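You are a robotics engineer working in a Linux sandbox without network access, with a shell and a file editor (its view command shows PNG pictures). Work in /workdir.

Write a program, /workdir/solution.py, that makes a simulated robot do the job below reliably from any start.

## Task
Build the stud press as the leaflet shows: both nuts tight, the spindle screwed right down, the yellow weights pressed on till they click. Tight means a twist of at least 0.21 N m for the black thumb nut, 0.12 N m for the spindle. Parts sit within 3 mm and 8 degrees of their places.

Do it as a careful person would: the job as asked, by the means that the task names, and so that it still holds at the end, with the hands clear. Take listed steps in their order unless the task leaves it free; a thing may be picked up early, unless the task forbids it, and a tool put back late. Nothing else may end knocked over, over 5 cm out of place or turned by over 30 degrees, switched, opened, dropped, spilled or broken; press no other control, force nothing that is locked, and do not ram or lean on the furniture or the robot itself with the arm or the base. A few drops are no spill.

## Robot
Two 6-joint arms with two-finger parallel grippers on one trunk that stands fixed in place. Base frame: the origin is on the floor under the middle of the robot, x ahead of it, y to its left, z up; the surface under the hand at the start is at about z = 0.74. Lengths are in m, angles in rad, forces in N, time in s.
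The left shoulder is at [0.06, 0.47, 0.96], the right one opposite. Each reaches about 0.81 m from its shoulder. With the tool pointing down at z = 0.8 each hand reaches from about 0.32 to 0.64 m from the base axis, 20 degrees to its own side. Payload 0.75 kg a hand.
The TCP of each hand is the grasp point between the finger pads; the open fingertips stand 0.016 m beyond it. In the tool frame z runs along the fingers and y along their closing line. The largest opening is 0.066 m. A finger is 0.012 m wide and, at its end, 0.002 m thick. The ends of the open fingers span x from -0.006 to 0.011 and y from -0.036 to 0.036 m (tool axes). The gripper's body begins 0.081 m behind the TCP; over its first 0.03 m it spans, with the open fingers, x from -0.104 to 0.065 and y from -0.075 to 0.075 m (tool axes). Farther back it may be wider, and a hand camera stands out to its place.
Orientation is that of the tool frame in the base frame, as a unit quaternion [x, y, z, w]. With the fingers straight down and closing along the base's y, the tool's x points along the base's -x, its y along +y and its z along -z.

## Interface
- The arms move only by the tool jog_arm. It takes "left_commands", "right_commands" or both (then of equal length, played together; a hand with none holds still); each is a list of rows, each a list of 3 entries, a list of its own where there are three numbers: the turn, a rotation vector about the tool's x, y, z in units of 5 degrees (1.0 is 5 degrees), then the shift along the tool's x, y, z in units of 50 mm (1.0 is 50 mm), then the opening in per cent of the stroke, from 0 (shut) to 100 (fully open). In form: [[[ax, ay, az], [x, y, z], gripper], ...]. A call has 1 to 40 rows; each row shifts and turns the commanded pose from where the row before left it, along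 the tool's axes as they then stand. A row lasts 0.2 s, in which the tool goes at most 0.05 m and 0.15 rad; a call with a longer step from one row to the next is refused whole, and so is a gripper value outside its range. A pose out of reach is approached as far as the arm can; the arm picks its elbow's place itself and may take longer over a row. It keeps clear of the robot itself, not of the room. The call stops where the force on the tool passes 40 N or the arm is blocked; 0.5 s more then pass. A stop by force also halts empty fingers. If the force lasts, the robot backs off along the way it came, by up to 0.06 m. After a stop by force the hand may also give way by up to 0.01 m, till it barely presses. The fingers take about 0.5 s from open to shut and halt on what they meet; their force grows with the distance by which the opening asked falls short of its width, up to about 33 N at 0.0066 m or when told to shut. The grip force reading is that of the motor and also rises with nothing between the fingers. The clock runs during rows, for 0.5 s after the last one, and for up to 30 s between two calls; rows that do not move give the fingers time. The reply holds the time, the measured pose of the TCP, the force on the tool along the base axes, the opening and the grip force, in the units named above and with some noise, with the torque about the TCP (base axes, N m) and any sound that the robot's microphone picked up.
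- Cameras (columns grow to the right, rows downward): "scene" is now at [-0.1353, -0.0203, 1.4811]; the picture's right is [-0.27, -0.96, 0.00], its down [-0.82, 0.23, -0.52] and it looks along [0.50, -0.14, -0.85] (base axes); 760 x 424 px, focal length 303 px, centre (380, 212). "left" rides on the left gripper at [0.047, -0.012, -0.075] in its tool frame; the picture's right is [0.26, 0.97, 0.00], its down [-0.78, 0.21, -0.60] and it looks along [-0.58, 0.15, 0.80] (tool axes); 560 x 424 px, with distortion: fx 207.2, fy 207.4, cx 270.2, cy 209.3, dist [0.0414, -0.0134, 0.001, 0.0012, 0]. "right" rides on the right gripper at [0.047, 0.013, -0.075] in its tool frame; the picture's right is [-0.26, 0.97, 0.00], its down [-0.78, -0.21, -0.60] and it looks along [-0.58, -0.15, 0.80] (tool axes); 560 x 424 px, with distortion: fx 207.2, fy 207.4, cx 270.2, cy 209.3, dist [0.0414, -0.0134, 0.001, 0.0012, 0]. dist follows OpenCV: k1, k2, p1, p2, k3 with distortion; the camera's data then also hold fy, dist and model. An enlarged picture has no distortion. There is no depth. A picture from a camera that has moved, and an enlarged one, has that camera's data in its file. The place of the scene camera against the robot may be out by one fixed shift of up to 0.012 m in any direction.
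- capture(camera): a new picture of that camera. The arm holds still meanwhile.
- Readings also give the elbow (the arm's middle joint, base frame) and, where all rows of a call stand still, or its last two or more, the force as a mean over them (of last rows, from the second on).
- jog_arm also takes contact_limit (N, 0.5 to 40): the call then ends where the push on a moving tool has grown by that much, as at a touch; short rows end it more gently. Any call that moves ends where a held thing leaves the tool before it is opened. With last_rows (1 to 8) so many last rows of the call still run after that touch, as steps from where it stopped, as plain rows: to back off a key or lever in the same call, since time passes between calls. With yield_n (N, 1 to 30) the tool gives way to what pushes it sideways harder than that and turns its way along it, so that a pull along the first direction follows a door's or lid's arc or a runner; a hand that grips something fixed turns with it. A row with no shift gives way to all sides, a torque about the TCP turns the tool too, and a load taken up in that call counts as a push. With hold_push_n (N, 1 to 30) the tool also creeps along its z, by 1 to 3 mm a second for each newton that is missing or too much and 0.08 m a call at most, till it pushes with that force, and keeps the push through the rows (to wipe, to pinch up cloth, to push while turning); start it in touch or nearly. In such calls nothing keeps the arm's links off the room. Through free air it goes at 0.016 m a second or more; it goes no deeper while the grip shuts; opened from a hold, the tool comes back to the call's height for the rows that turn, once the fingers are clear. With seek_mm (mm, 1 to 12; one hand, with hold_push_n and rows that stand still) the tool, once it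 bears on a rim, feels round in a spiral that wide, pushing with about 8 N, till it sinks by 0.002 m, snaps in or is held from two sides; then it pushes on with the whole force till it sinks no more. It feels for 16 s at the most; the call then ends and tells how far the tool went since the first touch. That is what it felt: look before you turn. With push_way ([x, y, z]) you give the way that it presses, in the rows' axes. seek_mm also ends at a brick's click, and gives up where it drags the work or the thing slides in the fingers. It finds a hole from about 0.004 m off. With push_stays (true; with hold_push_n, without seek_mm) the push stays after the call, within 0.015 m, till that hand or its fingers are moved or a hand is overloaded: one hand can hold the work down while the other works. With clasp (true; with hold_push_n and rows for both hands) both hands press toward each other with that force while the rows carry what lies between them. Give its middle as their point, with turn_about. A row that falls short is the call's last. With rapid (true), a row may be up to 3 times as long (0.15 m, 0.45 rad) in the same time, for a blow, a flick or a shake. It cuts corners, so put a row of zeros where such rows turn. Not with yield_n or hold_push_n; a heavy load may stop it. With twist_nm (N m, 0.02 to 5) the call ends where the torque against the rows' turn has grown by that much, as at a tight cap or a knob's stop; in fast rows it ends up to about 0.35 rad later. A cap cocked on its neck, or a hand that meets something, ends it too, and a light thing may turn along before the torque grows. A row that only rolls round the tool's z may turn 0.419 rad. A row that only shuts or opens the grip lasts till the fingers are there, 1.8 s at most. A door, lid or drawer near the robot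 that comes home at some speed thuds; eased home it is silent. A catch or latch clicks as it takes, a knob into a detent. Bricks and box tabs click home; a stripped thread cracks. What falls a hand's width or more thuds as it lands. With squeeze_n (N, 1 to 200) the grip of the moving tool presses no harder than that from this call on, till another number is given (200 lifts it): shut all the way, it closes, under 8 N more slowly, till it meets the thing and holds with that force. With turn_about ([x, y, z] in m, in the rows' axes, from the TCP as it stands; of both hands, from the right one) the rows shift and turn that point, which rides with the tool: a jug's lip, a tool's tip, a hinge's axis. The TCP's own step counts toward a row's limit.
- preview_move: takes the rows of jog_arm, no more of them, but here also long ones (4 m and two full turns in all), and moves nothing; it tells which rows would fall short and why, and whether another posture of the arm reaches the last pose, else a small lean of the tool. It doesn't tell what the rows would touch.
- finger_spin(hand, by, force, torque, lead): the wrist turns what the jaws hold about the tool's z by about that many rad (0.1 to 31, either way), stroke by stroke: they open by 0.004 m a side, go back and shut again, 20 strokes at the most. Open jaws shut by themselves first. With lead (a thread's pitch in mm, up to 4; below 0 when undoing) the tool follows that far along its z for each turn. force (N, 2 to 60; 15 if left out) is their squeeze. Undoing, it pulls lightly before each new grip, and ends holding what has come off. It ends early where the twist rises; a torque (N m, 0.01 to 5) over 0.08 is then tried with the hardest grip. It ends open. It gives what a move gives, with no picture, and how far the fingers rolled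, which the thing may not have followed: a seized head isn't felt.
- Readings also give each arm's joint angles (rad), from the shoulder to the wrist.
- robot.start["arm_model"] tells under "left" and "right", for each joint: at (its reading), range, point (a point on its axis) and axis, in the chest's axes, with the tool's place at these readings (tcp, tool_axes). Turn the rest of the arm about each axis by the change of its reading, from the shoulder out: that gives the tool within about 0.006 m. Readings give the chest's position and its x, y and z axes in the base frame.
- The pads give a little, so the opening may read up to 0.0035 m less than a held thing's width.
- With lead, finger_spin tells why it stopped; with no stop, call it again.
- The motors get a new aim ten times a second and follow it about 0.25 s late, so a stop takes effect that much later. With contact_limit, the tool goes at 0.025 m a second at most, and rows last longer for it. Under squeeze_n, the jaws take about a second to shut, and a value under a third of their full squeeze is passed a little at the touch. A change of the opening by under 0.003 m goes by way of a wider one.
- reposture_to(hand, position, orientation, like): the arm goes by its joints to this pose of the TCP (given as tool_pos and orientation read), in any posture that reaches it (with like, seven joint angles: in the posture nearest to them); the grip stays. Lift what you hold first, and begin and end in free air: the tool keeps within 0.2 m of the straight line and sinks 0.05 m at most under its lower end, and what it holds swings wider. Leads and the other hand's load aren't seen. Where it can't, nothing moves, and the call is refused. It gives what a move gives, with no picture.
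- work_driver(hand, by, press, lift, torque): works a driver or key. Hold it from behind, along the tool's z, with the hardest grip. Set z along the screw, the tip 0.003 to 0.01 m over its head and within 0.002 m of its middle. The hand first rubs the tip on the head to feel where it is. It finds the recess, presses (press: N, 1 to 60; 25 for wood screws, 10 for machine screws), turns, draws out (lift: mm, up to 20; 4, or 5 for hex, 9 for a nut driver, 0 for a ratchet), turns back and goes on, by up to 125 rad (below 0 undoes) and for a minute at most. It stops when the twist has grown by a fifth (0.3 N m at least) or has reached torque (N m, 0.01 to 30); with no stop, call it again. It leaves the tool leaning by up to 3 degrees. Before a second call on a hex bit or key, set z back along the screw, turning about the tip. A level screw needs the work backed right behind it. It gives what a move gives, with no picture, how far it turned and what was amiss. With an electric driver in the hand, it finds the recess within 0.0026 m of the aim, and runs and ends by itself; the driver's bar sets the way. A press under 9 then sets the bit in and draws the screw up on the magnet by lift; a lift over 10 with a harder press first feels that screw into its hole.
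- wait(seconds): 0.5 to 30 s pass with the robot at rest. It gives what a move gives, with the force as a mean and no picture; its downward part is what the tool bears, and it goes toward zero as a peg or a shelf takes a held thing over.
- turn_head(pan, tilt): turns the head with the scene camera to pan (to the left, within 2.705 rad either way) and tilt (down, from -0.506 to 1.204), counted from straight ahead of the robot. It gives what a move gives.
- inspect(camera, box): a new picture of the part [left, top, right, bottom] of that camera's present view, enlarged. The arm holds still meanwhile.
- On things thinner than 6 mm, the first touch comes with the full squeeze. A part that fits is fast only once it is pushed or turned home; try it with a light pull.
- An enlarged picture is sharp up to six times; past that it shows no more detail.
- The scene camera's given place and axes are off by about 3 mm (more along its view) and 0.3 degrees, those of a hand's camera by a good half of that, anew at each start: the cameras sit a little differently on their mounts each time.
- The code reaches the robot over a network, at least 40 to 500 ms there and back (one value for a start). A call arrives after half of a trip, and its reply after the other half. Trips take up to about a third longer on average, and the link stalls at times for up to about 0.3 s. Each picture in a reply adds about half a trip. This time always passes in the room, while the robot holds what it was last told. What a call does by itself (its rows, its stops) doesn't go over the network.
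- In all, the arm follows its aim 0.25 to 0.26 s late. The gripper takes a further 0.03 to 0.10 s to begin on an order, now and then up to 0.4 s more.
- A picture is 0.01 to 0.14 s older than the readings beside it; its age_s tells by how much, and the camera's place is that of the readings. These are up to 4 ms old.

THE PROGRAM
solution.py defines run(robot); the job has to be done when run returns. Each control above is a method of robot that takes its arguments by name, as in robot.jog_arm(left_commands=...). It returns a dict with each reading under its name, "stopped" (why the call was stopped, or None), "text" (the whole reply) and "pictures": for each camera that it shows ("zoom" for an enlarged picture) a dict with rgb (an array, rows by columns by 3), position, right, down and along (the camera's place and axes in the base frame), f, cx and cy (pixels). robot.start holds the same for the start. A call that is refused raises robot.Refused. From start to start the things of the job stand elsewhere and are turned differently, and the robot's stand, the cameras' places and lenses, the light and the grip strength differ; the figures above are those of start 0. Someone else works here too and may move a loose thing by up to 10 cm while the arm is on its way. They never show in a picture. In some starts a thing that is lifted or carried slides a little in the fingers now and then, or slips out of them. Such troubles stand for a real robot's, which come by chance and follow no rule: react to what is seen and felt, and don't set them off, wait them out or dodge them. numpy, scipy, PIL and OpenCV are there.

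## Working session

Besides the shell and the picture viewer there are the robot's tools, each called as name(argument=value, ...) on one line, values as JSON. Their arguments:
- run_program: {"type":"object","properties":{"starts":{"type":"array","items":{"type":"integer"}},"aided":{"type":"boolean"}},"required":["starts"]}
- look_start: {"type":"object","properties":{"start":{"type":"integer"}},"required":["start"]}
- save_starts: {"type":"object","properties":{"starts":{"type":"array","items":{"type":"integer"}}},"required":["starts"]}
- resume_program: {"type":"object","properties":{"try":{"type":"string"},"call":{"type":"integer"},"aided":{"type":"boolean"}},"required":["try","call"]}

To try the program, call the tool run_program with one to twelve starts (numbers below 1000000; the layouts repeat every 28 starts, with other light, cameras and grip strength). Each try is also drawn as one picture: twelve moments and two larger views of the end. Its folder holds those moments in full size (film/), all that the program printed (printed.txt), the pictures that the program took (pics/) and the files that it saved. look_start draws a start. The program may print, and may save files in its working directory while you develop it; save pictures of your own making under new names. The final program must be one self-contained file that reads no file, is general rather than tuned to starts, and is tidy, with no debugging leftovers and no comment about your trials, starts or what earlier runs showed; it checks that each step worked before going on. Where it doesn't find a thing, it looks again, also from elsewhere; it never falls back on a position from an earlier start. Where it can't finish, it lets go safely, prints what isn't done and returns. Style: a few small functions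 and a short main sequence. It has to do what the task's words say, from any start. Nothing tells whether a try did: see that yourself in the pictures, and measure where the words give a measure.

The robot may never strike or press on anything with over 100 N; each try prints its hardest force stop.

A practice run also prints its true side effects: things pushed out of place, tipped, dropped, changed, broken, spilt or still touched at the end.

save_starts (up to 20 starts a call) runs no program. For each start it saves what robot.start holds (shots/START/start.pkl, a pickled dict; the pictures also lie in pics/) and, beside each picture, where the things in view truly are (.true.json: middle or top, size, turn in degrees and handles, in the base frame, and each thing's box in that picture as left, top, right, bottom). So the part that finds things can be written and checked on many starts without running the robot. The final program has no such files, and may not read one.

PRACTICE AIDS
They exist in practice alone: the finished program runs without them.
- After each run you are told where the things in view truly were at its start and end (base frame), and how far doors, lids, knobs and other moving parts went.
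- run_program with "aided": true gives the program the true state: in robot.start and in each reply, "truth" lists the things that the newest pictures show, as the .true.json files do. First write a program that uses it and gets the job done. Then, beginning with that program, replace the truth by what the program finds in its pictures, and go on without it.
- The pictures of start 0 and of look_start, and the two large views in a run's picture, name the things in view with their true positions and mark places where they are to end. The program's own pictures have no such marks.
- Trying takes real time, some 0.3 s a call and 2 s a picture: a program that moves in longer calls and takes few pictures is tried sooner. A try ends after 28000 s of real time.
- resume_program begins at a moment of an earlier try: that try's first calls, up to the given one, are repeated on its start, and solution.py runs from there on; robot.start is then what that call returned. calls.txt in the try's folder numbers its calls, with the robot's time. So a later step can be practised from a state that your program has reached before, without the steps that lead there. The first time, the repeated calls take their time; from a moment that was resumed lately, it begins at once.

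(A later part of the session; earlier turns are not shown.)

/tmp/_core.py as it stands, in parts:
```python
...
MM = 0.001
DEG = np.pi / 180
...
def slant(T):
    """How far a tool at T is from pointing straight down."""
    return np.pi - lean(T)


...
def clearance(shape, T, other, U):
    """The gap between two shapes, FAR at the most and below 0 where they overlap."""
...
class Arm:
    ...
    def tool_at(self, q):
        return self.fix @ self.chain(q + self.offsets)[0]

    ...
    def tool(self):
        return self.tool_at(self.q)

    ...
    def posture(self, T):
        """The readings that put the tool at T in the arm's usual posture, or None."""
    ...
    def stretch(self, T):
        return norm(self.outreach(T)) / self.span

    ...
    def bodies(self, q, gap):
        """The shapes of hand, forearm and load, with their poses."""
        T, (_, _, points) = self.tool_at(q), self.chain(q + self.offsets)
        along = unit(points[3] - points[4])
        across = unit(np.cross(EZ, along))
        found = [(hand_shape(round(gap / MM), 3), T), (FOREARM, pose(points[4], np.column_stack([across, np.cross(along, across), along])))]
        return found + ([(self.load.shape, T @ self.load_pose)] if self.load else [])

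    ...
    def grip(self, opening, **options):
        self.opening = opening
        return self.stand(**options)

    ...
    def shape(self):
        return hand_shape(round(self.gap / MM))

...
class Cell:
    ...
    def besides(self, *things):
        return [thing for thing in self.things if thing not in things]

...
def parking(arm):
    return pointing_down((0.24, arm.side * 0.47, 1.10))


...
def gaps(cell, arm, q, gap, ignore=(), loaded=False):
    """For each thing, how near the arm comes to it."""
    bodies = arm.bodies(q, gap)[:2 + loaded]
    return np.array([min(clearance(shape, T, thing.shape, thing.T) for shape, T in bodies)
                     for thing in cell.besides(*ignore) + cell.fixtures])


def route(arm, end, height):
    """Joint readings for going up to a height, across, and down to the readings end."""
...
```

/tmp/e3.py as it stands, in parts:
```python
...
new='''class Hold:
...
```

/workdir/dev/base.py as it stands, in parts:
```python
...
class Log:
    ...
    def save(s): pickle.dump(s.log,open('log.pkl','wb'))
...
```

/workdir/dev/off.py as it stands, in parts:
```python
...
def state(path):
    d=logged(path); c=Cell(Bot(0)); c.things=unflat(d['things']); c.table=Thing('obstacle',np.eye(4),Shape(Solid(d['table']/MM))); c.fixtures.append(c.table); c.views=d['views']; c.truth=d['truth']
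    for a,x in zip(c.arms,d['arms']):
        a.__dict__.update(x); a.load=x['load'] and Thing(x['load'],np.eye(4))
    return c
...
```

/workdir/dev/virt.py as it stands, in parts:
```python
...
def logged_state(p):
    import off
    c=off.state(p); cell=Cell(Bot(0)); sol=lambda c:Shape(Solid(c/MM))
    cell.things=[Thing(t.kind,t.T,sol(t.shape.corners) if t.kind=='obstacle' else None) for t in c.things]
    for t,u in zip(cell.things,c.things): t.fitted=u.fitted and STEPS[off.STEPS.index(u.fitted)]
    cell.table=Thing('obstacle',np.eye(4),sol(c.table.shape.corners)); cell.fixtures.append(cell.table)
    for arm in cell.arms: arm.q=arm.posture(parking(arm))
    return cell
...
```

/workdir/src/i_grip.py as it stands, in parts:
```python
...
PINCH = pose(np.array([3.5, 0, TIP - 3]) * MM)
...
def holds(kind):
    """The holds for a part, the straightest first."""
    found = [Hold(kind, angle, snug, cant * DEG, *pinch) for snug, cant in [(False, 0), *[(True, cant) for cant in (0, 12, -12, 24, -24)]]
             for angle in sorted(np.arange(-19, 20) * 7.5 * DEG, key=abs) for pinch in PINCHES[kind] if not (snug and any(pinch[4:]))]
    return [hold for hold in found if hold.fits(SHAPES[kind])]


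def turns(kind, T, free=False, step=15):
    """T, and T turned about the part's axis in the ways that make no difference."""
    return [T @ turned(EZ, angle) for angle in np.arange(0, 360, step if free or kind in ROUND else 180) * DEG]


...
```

```bash
cd /workdir; cat src/e_arm.py
```

```text
# ---------------------------------------------------------------- the arms

JOINTS = [0, 1, 3, 4, 5, 6]
DEAD_BAND = np.array([5.6, 15.3, 11, 3.4, 4.2, 6.2]) * 1e-3
SAG = np.array([0, -17, -12, 0, 1.5, 0]) * 1e-3
SAG_RANGE = np.array([3, 10, 9, 5, 5, 4]) * 1e-3
STROKE = 0.066
PLACE_FIRST = np.diag([1, 1, 1, 0.03, 0.03, 0.03])


class Arm:
    """One arm: its kinematics, their calibration, and moves that allow for the joints' friction."""

    def __init__(self, robot, name):
        self.robot, self.name, self.side = robot, name, 1 if name == "left" else -1
        model, chest = robot.start["arm_model"][name], np.array(robot.start["chest position"])
        self.rest, limits = (np.array(model[k])[JOINTS] for k in ("at", "range"))
        self.low, self.high = limits[:, 0] + 0.05, limits[:, 1] - 0.05
        self.low[4], self.high[1] = 0.04, limits[1, 1] - 0.005
        self.axes = unit(np.array(model["axis"])[JOINTS])
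        self.points = np.array(model["point"])[JOINTS] + chest
        self.rest_tool = pose(model["tcp"] + chest, square_axes(model["tool_axes"]))
        self.read_mount = inverse(self.rest_tool) @ View(robot.start["pictures"][name]).T
        self.mount, self.offsets, self.fix = self.read_mount, np.zeros(6), np.eye(4)
        self.sag, self.opening, self.bench_tone = SAG, STROKE, None
        self.load = self.hold = self.load_pose = self.gripped_pose = None
        self.snapped = False
        self.note(robot.start)
        self.command, self.lost = self.q + SAG, np.ones(6, bool)

    def chain(self, q):
        """The tool pose at the joint angles q, with each joint's axis and a point on it."""
        R, t, axes, points = np.eye(3), np.zeros(3), np.empty((6, 3)), np.empty((6, 3))
        for k in range(6):
            axes[k], points[k] = R @ self.axes[k], R @ self.points[k] + t
            R = R @ rot(self.axes[k] * (q[k] - self.rest[k]))
            t = points[k] - R @ self.points[k]
        return pose(t, R) @ self.rest_tool, axes, points

    def jacobian(self, q):
        T, axes, points = self.chain(q)
        return T, np.vstack([np.cross(axes, T[:3, 3] - points).T, axes.T])

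    def tool_at(self, q):
        return self.fix @ self.chain(q + self.offsets)[0]

    @property
    def tool(self):
        return self.tool_at(self.q)

    def joints_for(self, T, q):
        """The readings near q that put the tool at T, or None if it is out of reach."""
        if self.stretch(T) > 0.993:
            return None
        for _ in range(25):
            now, J = self.jacobian(q + self.offsets)
            step = np.linalg.solve(J.T @ J + 1e-6 * np.eye(6), J.T @ difference(inverse(self.fix) @ T, now))
            q = q + step / max(1, abs(step).max() / 0.5)
            if abs(step).max() < 2e-4:
                q[5] = wrapped(q[5])
                return q if self.spare(q).min() > 0 else None
        return None

    def joints_passing(self, T, q):
        """Readings near q that put the tool at T's place, turned as nearly like T as the joints allow."""
        for _ in range(12):
            now, J = self.jacobian(q + self.offsets)
            J, error, step, free = PLACE_FIRST @ J, PLACE_FIRST @ difference(inverse(self.fix) @ T, now), np.zeros(6), np.ones(6, bool)
            for _ in range(2):
                K = J * free
                step += np.linalg.solve(K.T @ K + 1e-6 * np.eye(6), K.T @ (error - J @ step))
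                step /= max(1, abs(step).max() / 0.4)
                free[:5] &= self.spare(q + step)[:5] >= 0
                step[:5] = ((q + step).clip(self.low, self.high) - q)[:5]
            q = q + step
            if abs(step).max() < 1e-3:
                break
        return q.clip(self.low, self.high)

    def spare(self, q):
        """How far each joint is from the end of its range."""
        return np.minimum(q - self.low, self.high - q)

    def posture(self, T):
        """The readings that put the tool at T in the arm's usual posture, or None."""
        q, out = np.array([0, 0.5, 1.1, 0, 1.4, 0]), self.outreach(T)
        if self.stretch(T) > 0.993 or norm(out[:2]) < 0.17:
            return None
        for k, now in ((0, lambda U: self.outreach(U)), (5, lambda U: U[:3, 0])):
            U, axes, _ = self.chain(q)
            q[k] = np.arctan2(np.cross(now(U), now(T)) @ axes[k], np.cross(now(U), axes[k]) @ np.cross(now(T), axes[k]))
        return self.joints_for(T, q)

    def outreach(self, T):
        """From the shoulder to the wrist, with the tool at T."""
        return carry(inverse(self.fix) @ T @ inverse(self.rest_tool), self.points[4]) - self.points[1]

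    def stretch(self, T):
        return norm(self.outreach(T)) / self.span

    def drawn_in(self, T):
        """T, moved toward the shoulder as far as it takes to reach it."""
        out = self.outreach(T)
        excess = norm(out[:2]) - np.sqrt((0.975 * self.span) ** 2 - out[2] ** 2)
        return pose(T[:3, 3] - unit(out * (1, 1, 0)) * max(excess, 0), T[:3, :3])

    def bodies(self, q, gap):
        """The shapes of hand, forearm and load, with their poses."""
        T, (_, _, points) = self.tool_at(q), self.chain(q + self.offsets)
        along = unit(points[3] - points[4])
        across = unit(np.cross(EZ, along))
        found = [(hand_shape(round(gap / MM), 3), T), (FOREARM, pose(points[4], np.column_stack([across, np.cross(along, across), along])))]
        return found + ([(self.load.shape, T @ self.load_pose)] if self.load else [])

    @property
    def span(self):
        return norm(self.points[2] - self.points[1]) + norm(self.points[4] - self.points[2])

    def wound(self, q=None):
        """How far the wrist is rolled in the direction that screws things down."""
        return -self.side * (self.q if q is None else q)[5]

    def joints_behind(self, T, q, turn_noise):
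        """Joint readings q, sharpened by the tool pose T that was read with them."""
        now, J = self.jacobian(q)
        weights = np.r_[[1 / 6e-5] * 3, [1 / turn_noise] * 3][:, None] ** 2
        return q + np.linalg.solve(J.T @ (weights * J) + np.eye(6) / 6e-4 ** 2,
                                   (weights * J).T @ difference(T, now))

    def note(self, reply):
        self.reply = reply
        read = pose(self.read("tool_pos"), from_quaternion(self.read("orientation")))
        self.q = self.joints_behind(read, self.read("joint angles")[JOINTS], 7e-4)
        self.gap = float(self.read("finger_gap"))
        return reply

    def read(self, what):
        return np.array(self.reply[f"{self.name}_{what}"])

    def play(self, rows, **options):
        """Runs rows (turn, shift); says whether they ran to their end."""
        percent = float(np.clip(100 * self.opening / STROKE, 0, 100))
        rows = [[list(turn / (5 * DEG)), list(shift / 0.05), percent] for turn, shift in rows]
        stopped = self.note(self.robot.jog_arm(**{self.name + "_commands": rows}, **options))["stopped"]
        self.snapped |= any(sound in self.reply["text"].partition("heard")[2] for sound in ("snap", "click"))
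        if stopped or "hold_push_n" in options or "out of reach" in self.reply["text"]:
            self.command, self.lost = self.q + self.sag, np.ones(6, bool)
        if self.load and self.gap < self.hold.width - 6 * MM:
            kind, self.load = self.load.kind, None
            raise Trouble(f"the {kind} slipped out of the fingers")
        return not stopped

    def stand(self, count=1, **options):
        return self.play([(np.zeros(3), np.zeros(3))] * count, **options)

    def push(self, force):
        return self.stand(10, hold_push_n=force, push_way=list(-self.tool[2, :3]))

    def roll(self, by, rate=0.4, **options):
        count = int(abs(by) / rate) + 1
        self.command = self.command - np.eye(6)[5] * self.side * by
        return self.play([(EZ * by / count, np.zeros(3))] * count, **options)

    def follow(self, path, still=0, free=True, **options):
        """Goes through the joint readings in path, leading each joint by its dead band. Free moves teach the sag."""
        rows, aim, way, mark, turning = [], self.chain(self.command)[0], np.zeros(6), self.q, self.q
        for q in path:
            now = np.where(abs(q - mark) > 6e-4, np.sign(q - mark), way)
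            way, mark, turning = now, np.where(abs(q - mark) > 6e-4, q, mark), np.where(now == way, turning, mark)
            self.command = q + self.sag + 0.88 * way * DEAD_BAND
            step = difference(self.chain(self.command)[0], aim)
            count = int(max(norm(step[:3]) / 0.049, norm(step[3:]) / 0.149)) + 1
            for _ in range(count):
                rows.append((aim[:3, :3].T @ step[3:] / count, aim[:3, :3].T @ step[:3] / count))
                aim = nudged(aim, step / count)
        rows += [(np.zeros(3), np.zeros(3))] * still
        if not all(self.play(rows[begin:begin + 40], **options) for begin in range(0, len(rows), 40)):
            return False
        if free:
            lag, slid = self.command - self.sag - self.q, way * (self.q - turning) > 1.5e-3
            slid |= (way == 0) & (abs(self.q - turning) > 3e-3)
            miss = lag - np.where(slid, np.sign(self.q - turning) * DEAD_BAND, lag.clip(-DEAD_BAND, DEAD_BAND))
            miss *= np.where(self.lost, 1, 0.25 if len(path) < 3 else 0.6)
            sag = np.where(self.lost, self.sag, (self.sag + miss).clip(SAG - SAG_RANGE, SAG + SAG_RANGE))
            self.command, self.sag, self.lost = self.command - miss + sag - self.sag, sag, self.lost & ~slid
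        return True

    def line(self, goal, q=None, stride=0.03, end=None):
        """Joint readings for a straight move of the tool from q to goal, or None."""
        q = self.q if q is None else q
        end = self.joints_for(goal, q) if end is None else end
        if end is None:
            return None
        start, first, path = self.tool_at(q)[:3, 3], q, []
        count = int(max(norm(goal[:3, 3] - start) / stride, abs(end - q)[[0, 3, 5]].max() / 0.11,
                        norm(difference(goal, self.tool_at(q))[3:]) / 0.11)) + 1
        for part in np.arange(1, count) / count:
            between = first + part * (end - first)
            T = pose(start + part * (goal[:3, 3] - start), self.tool_at(between)[:3, :3])
            path.append(self.joints_passing(T, between) if self.stretch(T) < 0.999 else between)
        return path + [end]

    def move(self, goal, stride=0.03, **options):
        path = self.line(goal, stride=stride)
        if path is None:
            raise Trouble(f"the {self.name} hand can't reach there")
        return self.follow(path, **options)

    def withdraw(self, goal, stride):
        """Moves to goal, or as near to it as the arm gets."""
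        goal = self.drawn_in(goal)
        end = self.joints_passing(goal, self.q)
        return self.follow(self.line(self.tool_at(end), stride=stride, end=end))

    def nudge(self, goal, scale, **options):
        """A short move to goal, give or take scale, with as few joints as may be: those at rest don't waver."""
        error, J = difference(goal, self.tool) / scale, self.jacobian(self.q)[1] / scale[:, None]
        for joints in ([1], [3, 5], [1, 3, 5], [3, 4, 5], [1, 3, 4, 5], [0, 1, 3, 4, 5]):
            step = np.zeros(6)
            step[joints] = np.linalg.lstsq(J[:, joints], error, rcond=None)[0]
            if norm(error - J @ step) < 0.9:
                return self.follow([self.q + step], **options)
        return self.move(goal, **options)

    def settle(self, goal, across, along, turn, tries=8):
        """Corrects until the tool is at goal, within so many mm across and up, and degrees."""
        scale = spreads(across, along, turn, turn).diagonal()
        for _ in range(tries):
            error = difference(goal, self.tool) / scale
            if max(norm(error[:2]), abs(error[2]), norm(error[3:])) < 1:
                return True
            self.nudge(goal, scale)
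        return False

    def grip(self, opening, **options):
        self.opening = opening
        return self.stand(**options)

    @property
    def shape(self):
        return hand_shape(round(self.gap / MM))

    def mask(self, view):
        for finger in self.shape.solids[:4]:
            pixels = view.project(carry(view.T @ inverse(self.mount), np.vstack(finger.edge_points)))
            cv2.fillConvexPoly(view.blocked, cv2.convexHull(pixels.round().astype(np.int32)), 1)
        view.blocked = cv2.dilate(view.blocked, np.ones((int(view.focal[0] / 80) * 2 + 3,) * 2, np.uint8))
        return view

    def snap(self):
        """A picture of the hand camera, posed by the calibrated arm."""
        view = View(self.robot.capture(camera=self.name)["pictures"][self.name])
        self.q = self.joints_behind(view.T @ inverse(self.read_mount), self.q, 1e-4)
        view.T = self.chain(self.q + self.offsets)[0] @ self.mount
        if self.bench_tone is not None:
            view.bench_tone = self.bench_tone
        return self.mask(view)

    def look(self, bench):
        """A picture of the hand camera, posed by the bench's grain, which also corrects the tool's pose."""
        view = self.snap()
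        expected = view.T
        if not bench.locate(view, [5]):
            view.T = self.fix @ expected
        self.fix = view.T @ inverse(expected)
        return view

    def zoom(self, view, point, radius):
        """An enlarged picture round a point, taken from where view was."""
        half = np.clip(radius * view.focal[0] / norm(point - view.eye) * 1.2, 36, 150) * np.array([4 / 3, 1])
        middle = np.clip(view.project(point), half, view.size - half)
        box = [int(v) for v in np.r_[middle - half, middle + half]]
        close = View(self.robot.inspect(camera=self.name, box=box)["pictures"]["zoom"])
        close.T = view.T
        return self.mask(close)
```

```bash
cd /workdir; cat dev/off.py | head -60; python3 -c "
from PIL import Image
ims=[Image.open(f'runs/039_start53/film/{n}') for n in ('09_495s.png','10_626s.png','11_836s.png')]
print(ims[0].size)
W,H=ims[0].size
m=Image.new('RGB',(W*3,H))
for i,im in enumerate(ims): m.paste(im,(i*W,0))
m.save('pics/m.png')
"; cat runs/039_start53/printed.txt | head -20
```

```text
"""offline access to logged runs"""
import sys,os; sys.path.insert(0,'/workdir'); sys.path.insert(0,'/workdir/dev')
from lib import *
_h=open('/workdir/dev/harness.py').read(); exec(_h[_h.index('def packed'):_h.index('def said')],globals())
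class Bot:
    Refused=Exception
    def __init__(s,n): s.start=pickle.load(open(f'/workdir/shots/{n}/start.pkl','rb'))
def state(path):
    d=logged(path); c=Cell(Bot(0)); c.things=unflat(d['things']); c.table=Thing('obstacle',np.eye(4),Shape(Solid(d['table']/MM))); c.fixtures.append(c.table); c.views=d['views']; c.truth=d['truth']
    for a,x in zip(c.arms,d['arms']):
        a.__dict__.update(x); a.load=x['load'] and Thing(x['load'],np.eye(4))
    return c
def overlay(v,items,others=(),gamma=0.8):
    im=(255*(v.rgb/255.)**gamma).astype(np.uint8)
    for s,T in items:
        for x,y in v.project(s.outline(T,v,others)[0])[::2]: cv2.circle(im,(int(x*16),int(y*16)),14,(255,0,255),-1,cv2.LINE_AA,4)
    return im
(640, 400)
That didn't work: the bush can't be taken as planned
That didn't work: neither hand can take the bush
That didn't work: neither hand can take the bush
That didn't work: neither hand can take the bush
That didn't work: neither hand can take the bush
That didn't work: neither hand can take the bush
That didn't work: neither hand can take the bush
That didn't work: neither hand can take the bush
dev cap reached
```

View /workdir/pics/m.png

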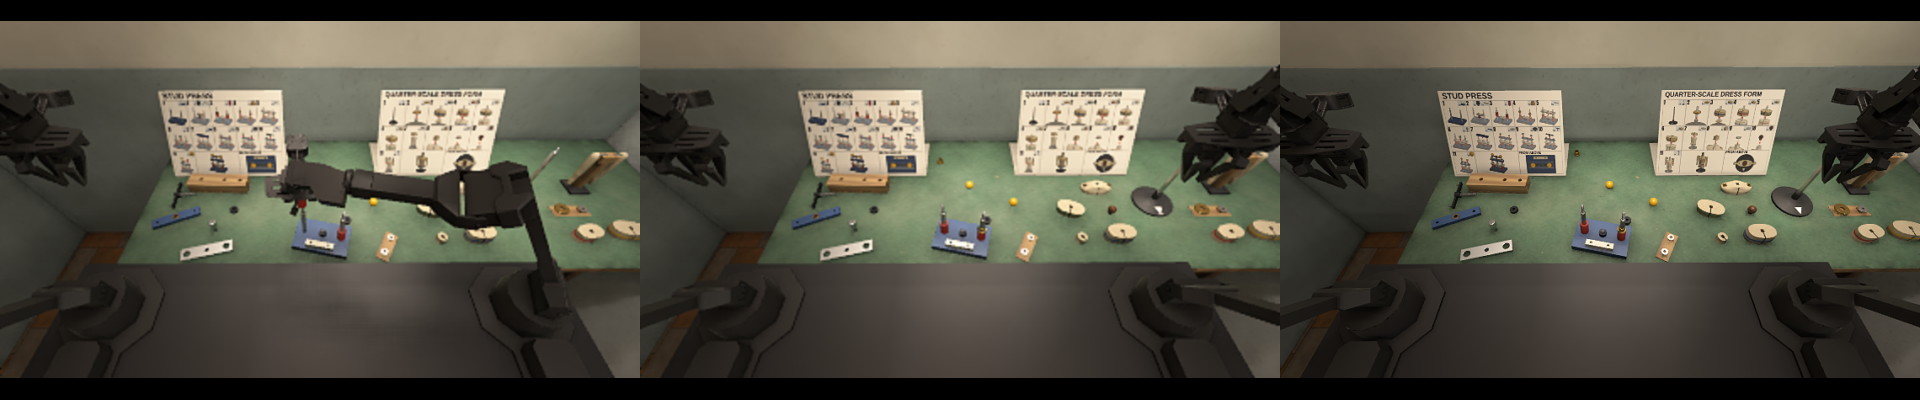

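```bash
cd /workdir; cat > dev/t_53.py <<'E'
from off import *
c=state('039_start53/s0374')
L=c.arms[0]
b=[t for t in c.things if t.kind=='bush' and not t.fitted][0]
print(b.T[:3,3]*1000)
endq=L.q.copy()
old=b.T.copy(); old[:2,3]=(0.659,0.062)
L.q=L.posture(parking(L))
goal=L.tool_at(endq)
lowest=max(L.tool[2,3],goal[2,3])
up,across,down=route(L,endq,lowest)
for name,leg in (('up',up),('across',across),('down',down)):
    for q in leg:
        T=L.tool_at(q)
        g=min(clearance(s,U,b.shape,old) for s,U in L.bodies(q,0.028)[:2])
        allg=gaps(c,L,q,0.028,[b]).min()
        print(name,(T[:3,3]*1000).round(),'bush %.0f others %.0f'%(g*1000,allg*1000))
for t in c.things:
    if t.shape.radius>0.1: print(t.kind,(t.middle*1000).round(),t.shape.low,t.shape.high)
print([ (x['name'],x.get('middle')) for x in c.truth] if c.truth else None)
E
./py dev/t_53.py 2>&1 | tail -45
```

```text
[708.57  77.09 739.31]
up [ 240.  470. 1100.] bush 25 others 25
across [ 263.  446. 1100.] bush 25 others 25
across [ 286.  421. 1100.] bush 25 others 25
across [ 309.  397. 1100.] bush 25 others 25
across [ 332.  372. 1100.] bush 25 others 25
across [ 355.  348. 1100.] bush 25 others 25
across [ 378.  324. 1100.] bush 25 others 25
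across [ 401.  299. 1100.] bush 25 others 25
across [ 424.  275. 1100.] bush 25 others 25
across [ 447.  250. 1100.] bush 25 others 25
across [ 470.  226. 1100.] bush 25 others 25
across [ 493.  202. 1100.] bush 25 others 25
across [ 516.  177. 1100.] bush 25 others 25
across [ 539.  153. 1100.] bush 25 others 25
across [ 563.  128. 1100.] bush 25 others 25
across [ 586.  104. 1100.] bush 25 others 25
across [ 609.   80. 1100.] bush 25 others 25
down [ 609.   79. 1076.] bush 25 others 25
down [ 609.   79. 1052.] bush 25 others 25
down [ 609.   79. 1028.] bush 25 others 25
down [ 610.   79. 1003.] bush 25 others 25
down [610.  78. 979.] bush 25 others 25
down [610.  78. 955.] bush 25 others 25
down [611.  78. 931.] bush 25 others 25
down [611.  78. 907.] bush 25 others 25
down [611.  77. 883.] bush 25 others 25
down [612.  77. 859.] bush 25 others 25
down [612.  77. 834.] bush 25 others 25
down [612.  76. 810.] bush 25 others 19
down [612.  76. 786.] bush 25 others 12
block [531. 350. 761.] [-0.1  -0.03  0.  ] [0.1  0.03 0.04]
bed [305. -18. 817.] [-0.08 -0.05  0.  ] [0.08 0.06 0.15]
obstacle [ 774. -474.  865.] [ 0.57 -0.72  0.74] [ 0.97 -0.23  0.99]
obstacle [782. 354. 865.] [0.58 0.11 0.74] [0.98 0.6  0.99]
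None
```

```bash
cd /workdir; cat dev/t_why.py; sed -n 1,240p src/g_find.py | grep -n "def " ; cat src/d_parts.py
```

```text
from virt import *
def why2(cell,thing,top=8):
    out=[]
    for arm in cell.arms:
        for hold in holds(thing.kind):
            for U in turns(thing.kind,thing.T):
                T=U@hold.entry
                if abs(T[2,1])>0.6 or T[2,2]>-0.05: continue
                q=arm.posture(T); st=max(arm.stretch(T),arm.stretch(T@BACK))
                if q is None: out.append((-1-arm.stretch(T),arm.name,round(hold.angle/DEG),'stretch %.3f'%arm.stretch(T))); continue
                g=gaps(cell,arm,q,hold.opening,[thing]); k=g.argmin(); th=(cell.besides(thing)+cell.fixtures)[k]
                qb=arm.joints_for(T@BACK,q)
                out.append((g[k],arm.name,round(hold.angle/DEG),round((hold.grip@PINCH)[2,3]/MM),'slant %.0f'%(slant(T)/DEG),'T22 %.2f side %.2f'%(T[2,2],T[2,1]),'table' if th is cell.table else th.kind,'%.1f'%(g[k]/MM),'st %.3f'%st,'spare',None if qb is None else (arm.spare(np.array([q,qb])).min(0)-MARGINS).round(2).tolist()))
    for o in sorted(out,key=lambda o:-o[0])[:top]: print('   ',*o[1:])
if __name__=='__main__':
  for a in sys.argv[1:]:
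    p,k=a.split(':'); cell=logged_state(p)
    for t in cell.loose:
        if t.kind==k.replace('_',' '): print(p,k,t.middle.round(3),[round(reach_of(a,t.middle),3) for a in cell.arms]); why2(cell,t)
8:    def __init__(self, kind, T, shape=None):
13:    def middle(self):
17:def behind(points, view, height=0.0):
23:def taken(points, view, things):
35:def coverage(kind, T, view, things):
43:def apartness(kind, T, view, things):
53:def plan_of(view, colours, step=2 * MM, height=0.0):
60:def patches(mask, width):
67:def obstacle(footprint, rise):
73:def find_table(view):
79:def inset(table, points):
84:def find_clutter(view, things, table, width):
96:def resting(kind, tip=0, roll=0):
102:def rests(kind, fallen):
108:def seats(kind, things):
119:def yaws(kind, T):
125:def peaks(values, places, apart, count):
133:def guesses(kind, rest, view, things, table):
148:    def shares(image, points):
160:def perches(kind, T, view, things, fallen):
172:def slack(kind, T, size):
181:def grounded(kind, T, view):
187:def judged(kind, T, views, things, size, rounds=3):
195:def best(findings, count):
199:def lookalikes(kind, T):
205:def possible(kind, T, things, table):
213:def find(kind, views, things, table, fallen=False, strangers=()):
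217:    def rated(T, size, rounds=3):
221:    def sifted(poses, allowed=lambda T: True):
228:    def lying(rest, allowed):
232:    def propped(T):


# ---------------------------------------------------------------- the parts (mm, z up from each part's foot)

POST, PIN, PIN_ROW, ARM_PIN = 58, 26, 44, 48
DECK, SHOULDER, POST_TOP = 21.5, 121, 154
SIDES = (-1, 1)
SHAPES = {
    "bed": Shape(brick(169.5, 107.5, 0, DECK, 0, 6),
                 *[solid for s in SIDES for solid in (Round(13.7, DECK, SHOULDER, s * POST, bevel=1),
                                                      Round(7.8, SHOULDER, POST_TOP, s * POST, bevel=1, sunk=True),
                                                      Round(5.8, DECK, 33.5, s * PIN, PIN_ROW, bevel=1.5))],
                 rims=[(13.1, DECK, 0, 0)]),
    "anvil": Shape(Round(24, 10.5, 23.5), Round(12, 0, 11, sunk=True), rims=[(22.1, 24.3, 0, 0)]),
    "fence": Shape(brick(84, 18, 0, 15.7), rims=[(7.5, 15.7, s * PIN, 0) for s in SIDES]),
    "spring": Shape(Round(26, 0, 45, bevel=1), rims=[(15.2, 45, 0, 0)]),
    "bush": Shape(Round(26.7, 0, 4.5, bevel=0.5), Round(20, 4.5, 16.7, bevel=1.5), rims=[(14.7, 16.7, 0, 0)]),
    "ram plate": Shape(brick(151.5, 37.7, 0, 12), rims=[(13.1, 12, 0, 0)] + [(21.4, 12, s * POST, 0) for s in SIDES]),
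    "punch": Shape(Round(22, 30, 50, bevel=2), Round(12, 3, 30, sunk=True), Round(7, 0, 3), rims=[(22, 48, 0, 0)]),
    "cross bar": Shape(brick(151.6, 31.7, 0, 13.6), Round(21.5, 12, 15.6, sunk=True),
                       rims=[(12.7, 15.6, 0, 0)] + [(9.2, 13.6, s * POST, 0) for s in SIDES]),
    "washer": Shape(Round(22, 0, 4, bevel=0.6), rims=[(9, 4, 0, 0)]),
    "nut": Shape(Round(27.6, 0, 14.3, bevel=0.7, sunk=True), rims=[(8.6, 14.3, 0, 0)]),
    "spindle": Shape(brick(115, 12, 63.5, 71), Round(21.5, 56.5, 74.5, bevel=1), Round(11.2, 1.5, 56.5, sunk=True), Round(9, 0, 3),
                     *[Round(5.8, 71, 82.5, s * ARM_PIN, bevel=1.5) for s in SIDES]),
    "weight": Shape(Ball(29.8, 11.5)),
    "block": Shape(brick(210, 56, 0, 42), rims=[(13, 42, x, 0) for x in (-60, 25, 80)]),
    "rest": Shape(brick(100, 40, 0, 4.5)),
}
PAINT = {"bed": ["blue"], "anvil": ["black"], "fence": ["white", "steel"], "spring": ["red"], "bush": ["brass", "yellow"],
         "ram plate": ["white", "steel"], "punch": ["steel", "black", "white", "shade"], "cross bar": ["blue"], "washer": ["steel", "white"],
         "nut": ["black"], "spindle": ["black", "steel"], "weight": ["yellow"], "block": ["wood"], "rest": ["wood", "brass"]}
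TWICE = {"spring", "bush", "washer", "nut", "weight"}
FLAT = {"fence", "ram plate", "cross bar", "bed", "block", "rest"}
THREADED = {"nut", "spindle"}
SLENDER = {"punch", "spindle"}
ROUND = TWICE | {"anvil", "punch"}
FALLEN = {"anvil": [(90, 0), (180, 0)], "fence": [(90, 0), (90, 90)], "spring": [(90, 0)], "bush": [(107, 0), (180, 0)],
          "punch": [(180, 0)], "cross bar": [(180, 0)], "nut": [(90, 0)]}
PROPPED = {"spindle": [(tip, roll) for tip in (30, 50) for roll in range(-60, 91, 30)], "punch": [(25, 0), (45, 0), (65, 0)]}

TIP = 16.5
HAND_BODY = [brick(43, 153, -99, -70), brick(24, 48, -89, -66, 52), brick(72, 46, -139, -91, -75),
             brick(20, 30, -113, -82, -30), brick(80, 60, -240, -99)]
FOREARM = Shape(Round(76, -35, 260))
PLINTH = Shape(brick(400, 1300, 500, 835, -15))


@lru_cache(maxsize=None)
def hand_shape(gap, short=0):
    """The gripper in tool axes, with its fingers gap mm apart and short mm taken off their tips."""
    sections = [(TIP - short, -2.5, 9.5, 0, 2), (-36, -20, 20, 4, 22), (-49, -25, 28, 5, 26), (-58, -28, 30, 6, 27),
                (-70, -21, 21, 7, 27)]
    fingers = [Solid([(x, side * (gap / 2 + y), z) for z, x0, x1, y0, y1 in part for x in (x0, x1) for y in (y0, y1)])
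               for side in SIDES for part in (sections[:2], sections[1:])]
    return Shape(*fingers, *HAND_BODY)
```

```bash
cd /workdir; ./py dev/t_why.py 039_start53/s0387_survey:bush 2>&1 | tail -12; cat src/g_find.py
```

```text
039_start53/s0387_survey bush [0.71 0.08 0.75] [np.float64(0.759), np.float64(0.849)]
    left -75 stretch 0.950
    left -75 stretch 0.950
    left 75 stretch 0.950
    left 75 stretch 0.950
    left 68 stretch 0.952
    left 68 stretch 0.952
    left -75 stretch 0.953
    left 75 stretch 0.953


# ---------------------------------------------------------------- finding things

class Thing:
    """A part or an obstacle at the pose T; fitted is the step that put it on the press."""

    def __init__(self, kind, T, shape=None):
        self.kind, self.T, self.shape = kind, T, shape or SHAPES[kind]
        self.fitted, self.doubted = None, False

    @property
    def middle(self):
        return carry(self.T, self.shape.middle)


def behind(points, view, height=0.0):
    """Where the lines of sight through the points meet a level over the bench."""
    rays = points - view.eye
    return view.eye + rays * (BENCH + height - view.eye[2]) / np.minimum(rays[..., 2:], -0.01)


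def taken(points, view, things):
    """Whether known things hide the points, or lie behind them and explain the colour there."""
    found = np.zeros(len(points), bool)
    for thing in things:
        inside = thing.shape.hides(thing.T, behind(points, view), view.eye)
        if inside.any() and thing.kind in PAINT:
            inside[inside] = (thing.shape.hides(thing.T, points[inside], view.eye)
                              | view.tinted(view.project(points[inside]), PAINT[thing.kind]))
        found |= inside
    return found


def coverage(kind, T, view, things):
    """The shares of a part at T that the view shows in its colour, and that it can show at all."""
    points = carry(T, SHAPES[kind].filling)
    pixels = view.project(points)
    free = view.shows(pixels) & ~taken(points, view, things)
    return (view.tinted(pixels, PAINT[kind]) & free).mean(), free.mean()


def apartness(kind, T, view, things):
    """The share of a part's surroundings that shows the bench or other parts."""
    points = SHAPES[kind].around(T, view.eye)
    pixels = view.project(points)
    fine = view.tinted(pixels, ["green", "shade"])
    for thing in things:
        fine |= thing.shape.hides(thing.T, behind(points, view), view.eye) & (thing.kind in SHAPES)
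    return (fine.sum() + 1) / (view.shows(pixels).sum() + 2)


def plan_of(view, colours, step=2 * MM, height=0.0):
    """Cells of a level plane over the bench, and whether the view shows one of the colours there."""
    rows, columns = np.meshgrid(np.arange(0.17, 0.86, step), np.arange(-0.8, 0.72, step), indexing="ij")
    cells = np.dstack([rows, columns, np.full(rows.shape, BENCH + height)])
    return cells, view.tinted(view.project(cells), colours).astype(np.uint8)


def patches(mask, width):
    """The parts of a mask that are at least so many cells wide, largest first."""
    wide = cv2.morphologyEx(mask, cv2.MORPH_OPEN, np.ones((width | 1,) * 2, np.uint8))
    _, labels, stats, _ = cv2.connectedComponentsWithStats(wide)
    return [labels == k + 1 for k in np.argsort(-stats[1:, cv2.CC_STAT_AREA])]


def obstacle(footprint, rise):
    outline = cv2.approxPolyDP(cv2.convexHull(footprint[:, :2].astype(np.float32)), 2 * MM, True)[:, 0]
    outline = np.column_stack([outline, np.full(len(outline), BENCH)])
    return Thing("obstacle", np.eye(4), Shape(Solid(np.vstack([outline, outline + rise]) / MM)))


def find_table(view):
    cells, green = plan_of(view, ["green"])
    top = cells[patches(green, 9)[0]]
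    return obstacle(np.vstack([top, top * (0, 1, 1) + EX * top[:, 0].max()]), (0, 0, -0.2))


def inset(table, points):
    """How far inside the bench's outline the points lie."""
    return -table.shape.distances(points.reshape(-1, 3) * (1, 1, 0) + EZ * (BENCH - 0.1)).reshape(points.shape[:-1])


def find_clutter(view, things, table, width):
    """Whatever else stands on the bench and is wider than width. The leaflets lean back as they rise."""
    cells, green = plan_of(view, ["green"])
    other = (green == 0) & (inset(table, cells) > 0) & view.shows(view.project(cells))
    other[other] = ~np.any([thing.shape.hides(thing.T, cells[other], view.eye) for thing in things], 0)
    other = cv2.medianBlur(other.astype(np.uint8), 5)
    if width > 0.05:
        other = cv2.morphologyEx(other, cv2.MORPH_CLOSE, np.ones((1, 17), np.uint8)) & (green == 0)
    return [obstacle(cells[cv2.dilate(patch.astype(np.uint8), None) > 0], (0.19, 0, 0.25) if patch.sum() > 4000 else (0, 0, 0.035))
            for patch in patches(other, int(width / (2 * MM)))]


def resting(kind, tip=0, roll=0):
    """The pose of a part on z = 0, tipped about its x and rolled about its shank by so many degrees."""
    shape, R = SHAPES[kind], rot(EX * tip * DEG) @ rot(EZ * roll * DEG)
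    return pose(-R @ shape.filling.mean(0) * (1, 1, 0) - EZ * (shape.corners @ R[2]).min(), R)


def rests(kind, fallen):
    """The ways in which a part can lie; one that may have fallen can lie in more."""
    ways = {"spindle": [(90, 0), (70, 20), (70, -20)], "punch": [(90, 0)]}.get(kind, [])
    return [resting(kind, *way) for way in [(0, 0), *ways] + FALLEN.get(kind, []) * fallen]


def seats(kind, things):
    """Places that hold a part off the bench."""
    spots = {("anvil", "block"): [(80, 31)], ("spindle", "block"): [(-60, 6), (25, 6)],
             ("punch", "block"): [(25, 12), (-60, 12)], ("washer", "rest"): [(-28, 13), (28, 13)]}
    found = [thing.T @ pose((x * MM, 0, z * MM)) for thing in things for x, z in spots.get((kind, thing.kind), [])]
    for step in [step for step in STEPS if not any(thing.fitted is step for thing in things)][:1]:
        found += [raised(thing.T @ step.seat, height) for thing in things for height in {0, step.thread, *step.gates}
                  if (kind, thing.kind) == (step.kind, step.base)]
    return found


def yaws(kind, T):
    if kind in ROUND and abs(T[2, 2]) > 0.99:
        return [0.0]
    return np.arange(0, 360 if lean(T) > 0.1 else 180, 10) * DEG


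def peaks(values, places, apart, count):
    values, found = np.array(values, float), []
    while len(found) < count and values.max(initial=0) > 0.1:
        found.append(values.argmax())
        values[np.linalg.norm(places - places[found[-1]], axis=1) < apart] = 0
    return found


def guesses(kind, rest, view, things, table):
    """Rough poses at which the view shows a patch of the colour and form of a part that lies so."""
    shape, found = SHAPES[kind], []
    step = np.clip(np.sort(shape.high - shape.low)[1] / 8, 2.5 * MM, 7 * MM) if kind != "spindle" else 3 * MM
    height = carry(rest, shape.filling.mean(0))[2]
    cells, tinted = plan_of(view, PAINT[kind], step, height)
    tops = behind(cells[tinted > 0], view, carry(rest, shape.corners)[:, 2].max() if lean(rest) > 0.1 else height)
    tinted[tinted > 0] = ~taken(tops, view, things) & (inset(table, behind(tops, view)) > 0)
    plain = tinted & ~plan_of(view, ["green", "shade"] if "shade" in PAINT[kind] else ["green"], step, height)[1]
    solid = cv2.medianBlur(plain, 3) & (np.linalg.norm(cells - view.eye, axis=-1) < view.focal[0] / 600)
    spots = cells[cv2.dilate(solid, np.ones((7, 7), np.uint8)) > 0] * (1, 1, 0) + EZ * BENCH
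    hidden = cv2.dilate(solid, np.ones((int(2 * shape.radius / step),) * 2, np.uint8)) > 0
    hidden[hidden] = np.any([thing.shape.hides(thing.T, cells[hidden], view.eye) & (thing.kind in SHAPES) for thing in things], 0)
    inner, outer = blur(np.float32((tinted + plain) / 2 + 0.4 * hidden), 0.8), blur(np.float32(plain), 0.8)

    def shares(image, points):
        return sample(image, (behind(spots[:, None] + points, view, height) - cells[0, 0])[..., 1::-1] / step).mean(1)

    for yaw in yaws(kind, rest) if len(spots) else []:
        turn = turned(EZ, yaw) @ rest
        scores = shares(inner, carry(turn, shape.filling[::2])) - 0.7 * shares(outer, shape.around(turn, view.eye - spots.mean(0)))
        found += [(scores[k], pose(spots[k]) @ turn) for k in peaks(scores, spots, 6 * step, 16)]
    ends = [shape.middle + axis * (shape.high - shape.low) / 2 for axis in (EZ, -EZ, EX * (kind not in ROUND))]
    marks = np.array([carry(T, ends).ravel() for _, T in found])
    return [found[k][1] for k in peaks([score for score, _ in found], marks, 6 * step, 30 if lean(rest) > 0.1 else 16)]


def perches(kind, T, view, things, fallen):
    """T, and the poses along the same line of sight at which a part rests on a flat thing."""
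    found, foot = [T], carry(T, SHAPES[kind].middle[None]) * (1, 1, 0) + EZ * BENCH
    for thing in things:
        if thing.kind in FLAT and (fallen or lean(T) < 0.1):
            top = carry(thing.T, thing.shape.solids[0].corners)[:, 2].max()
            shift = (view.eye - foot[0]) * (top - BENCH) / (view.eye[2] - BENCH)
            if thing.shape.distance(carry(inverse(thing.T), foot + shift)) < 5 * MM:
                found = [pose(shift) @ T] + found * bool(thing.shape.distance(carry(inverse(thing.T), foot + EZ * 5 * MM)) > 2 * MM)
    return found


def slack(kind, T, size):
    """How a part near T may be placed otherwise, within size mm."""
    lying = abs(T[2, 2]) < 0.94
    if kind == "spindle" or kind == "punch" and lying:
        return spreads(size, size / 2, size, 1.5 * size)
    high = carry(T, SHAPES[kind].corners)[:, 2].min() > BENCH + 0.045
    return spreads(size, size * high, 0, 0 if kind in ROUND and not lying else min(size, 8))


def grounded(kind, T, view):
    """T, brought as far toward the eye as it takes to get the part out of the bench."""
    sunk, ray = BENCH - 1.5 * MM - carry(T, SHAPES[kind].corners)[:, 2].min(), view.eye - T[:3, 3]
    return pose(ray * max(sunk, 0) / max(ray[2], 0.05)) @ T


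def judged(kind, T, views, things, size, rounds=3):
    """How sure it is that the views show the part near T, and its pose there."""
    near = [thing for thing in things if norm(thing.middle - T[:3, 3]) < thing.shape.radius + 0.25]
    T, quality = fit(SHAPES[kind], T, views, slack(kind, T, size), [(thing.shape, thing.T) for thing in near], rounds)
    share, free = coverage(kind, T, views[0], near)
    return quality * min(1, share / (0.7 * free + 0.1)) * min(1, apartness(kind, T, views[0], near) / 0.7), grounded(kind, T, views[0])


def best(findings, count):
    return sorted(findings, key=lambda finding: -finding[0])[:count]


def lookalikes(kind, T):
    """T, and the poses that look much the same: shifted a little, or turned end for end."""
    ways = {"bed": [(0, 12, 180), (0, 0, 180)], "block": [(x, 0, yaw) for x in (0, 25, -25) for yaw in (0, 180)][1:]}
    return [T] + [T @ upright(x * MM, y * MM, 0, yaw * DEG) for x, y, yaw in ways.get(kind, [])]


def possible(kind, T, things, table):
    """Whether a part at T is on this kit's side of the bench and not inside a large thing."""
    middle, skin = carry(T, SHAPES[kind].middle[None]), carry(T, SHAPES[kind].skin)
    return (inset(table, middle)[0] > -0.02 and middle[0, 1] > -0.6
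            and all(thing.shape.distance(carry(inverse(thing.T), skin)) > -(3 if thing.kind in PINCHES else 8) * MM
                    for thing in things if thing.kind in FLAT))


def find(kind, views, things, table, fallen=False, strangers=()):
    """The surest pose of a part of this kind that the first view shows, with how sure it is; less so among strangers."""
    first = 16 if SHAPES[kind].radius > 0.075 else 8

    def rated(T, size, rounds=3):
        sure, T = judged(kind, T, views, things, size, rounds)
        return sure * (0.7 if any(other.shape.distance(carry(T, SHAPES[kind].middle[None])) < 0 for other in strangers) else 1), T

    def sifted(poses, allowed=lambda T: True):
        found = [rated(T, first, 1) for T in poses]
        for count, size in ((8, first), (3, 4)):
            found = best([finding for finding in found if allowed(finding[1])], count)
            found = [rated(U, size) for _, T in found for U in lookalikes(kind, T)]
        return best(found + [(0, None)], 1)[0]

    def lying(rest, allowed):
        poses = [U for T in guesses(kind, rest, views[0], things, table) for U in perches(kind, T, views[0], things, fallen)]
        return sifted(poses, lambda T: possible(kind, T, things, table) and allowed(T))

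    def propped(T):
        return any(clearance(SHAPES[kind], T, thing.shape, thing.T) < 8 * MM for thing in things if thing.kind in SHAPES)

    found = [sifted([seat @ turned(EZ, yaw) for seat in seats(kind, things) for yaw in yaws(kind, seat)])]
    if found[0][0] < 0.38:
        found += [lying(rest, lambda T: True) for rest in rests(kind, fallen)]
    if best(found, 1)[0][0] < 0.42:
        found += [lying(resting(kind, *way), propped) for way in PROPPED.get(kind, [])]
    return best(found, 1)[0]
```

```bash
cd /workdir; cat > dev/t_53b.py <<'E'
from virt import *
cell=logged_state('039_start53/s0387_survey')
L=cell.arms[0]
print(L.low,L.high, L.points.round(3), L.span)
thing=[t for t in cell.loose if t.kind=='bush'][0]
lo,hi=L.low.copy(),L.high.copy()
L.low=lo-1; L.high=hi+1
out=[]
for hold in holds('bush'):
    for U in turns('bush',thing.T,step=5):
        T=U@hold.entry
        if abs(T[2,1])>0.5 or T[2,2]>-0.05: continue
        q=L.posture(T)
        if q is None: continue
        g=gaps(cell,L,q,hold.opening,[thing]); k=g.argmin(); th=(cell.besides(thing)+cell.fixtures)[k]
        out.append((min(np.minimum(q-lo,hi-q)[:5].min(),g[k]*5),round(hold.angle/DEG),round(hold.cant/DEG),hold.snug,round((hold.grip@PINCH)[2,3]/MM),'slant %.0f st %.3f'%(slant(T)/DEG,L.stretch(T)),q.round(2),'table' if th is cell.table else th.kind,'%.1f'%(g[k]/MM)))
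for o in sorted(out,key=lambda o:-o[0])[:14]: print(*o)
E
./py dev/t_53b.py 2>&1 | tail -25
```

```text
[-3.   -1.77  0.08 -3.    0.04 -3.  ] [3.   1.22 3.06 3.   2.15 3.  ] [[ 0.06  0.47  0.91]
 [ 0.06  0.47  0.96]
 [ 0.16  0.24  1.14]
 [ 0.25  0.06  1.15]
 [ 0.29 -0.03  1.16]
 [ 0.29 -0.03  1.05]] 0.6058409007392616
-0.14713919640190554 -60 12 True 15 slant 61 st 0.984 [ 0.64  1.36  0.55 -1.08  0.41  1.01] obstacle -24.0
-0.1478479536378951 -60 0 False 13 slant 60 st 0.982 [ 0.63  1.35  0.58 -1.04  0.37  1.2 ] obstacle -29.6
-0.1478479536378951 -60 0 True 13 slant 60 st 0.982 [ 0.63  1.35  0.58 -1.04  0.37  1.2 ] obstacle -29.6
-0.15103249894374282 52 12 True 15 slant 53 st 0.990 [ 0.62  1.37  0.49 -0.64  0.47 -2.61] obstacle -28.1
-0.15263807023656656 52 12 True 15 slant 53 st 0.986 [ 0.61  1.34  0.53 -0.58  0.41 -2.17] obstacle -30.5
-0.15339719946232772 -60 12 True 15 slant 61 st 0.975 [ 0.62  1.32  0.65 -1.1   0.29  0.99] obstacle -30.7
-0.15373014203310087 -52 12 True 15 slant 53 st 0.990 [ 0.6   1.36  0.48 -0.52  0.44  0.91] obstacle -30.7
-0.15375042833692532 -68 24 True 9 slant 70 st 0.970 [ 0.64  1.36  0.68 -1.83  0.36  1.53] obstacle -30.8
-0.15384681461580446 -52 24 True 10 slant 56 st 0.987 [ 0.62  1.36  0.52 -0.73  0.39  0.35] obstacle -30.8
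-0.15432241854489182 -60 24 True 9 slant 63 st 0.980 [ 0.64  1.36  0.6  -1.26  0.38  1.91] obstacle -30.9
-0.15630991164385422 -60 12 True 15 slant 61 st 0.986 [ 0.65  1.37  0.54 -1.07  0.44  1.5 ] obstacle -26.0
-0.15696101310981947 -60 24 True 9 slant 63 st 0.975 [ 0.63  1.34  0.64 -1.3   0.31  0.97] obstacle -31.4
-0.1577046056670684 -60 12 True 15 slant 61 st 0.976 [ 0.62  1.33  0.63 -1.11  0.32  1.49] obstacle -31.5
-0.16009209121752077 -68 24 True 9 slant 70 st 0.970 [ 0.64  1.36  0.69 -1.82  0.37  2.42] obstacle -32.0
```

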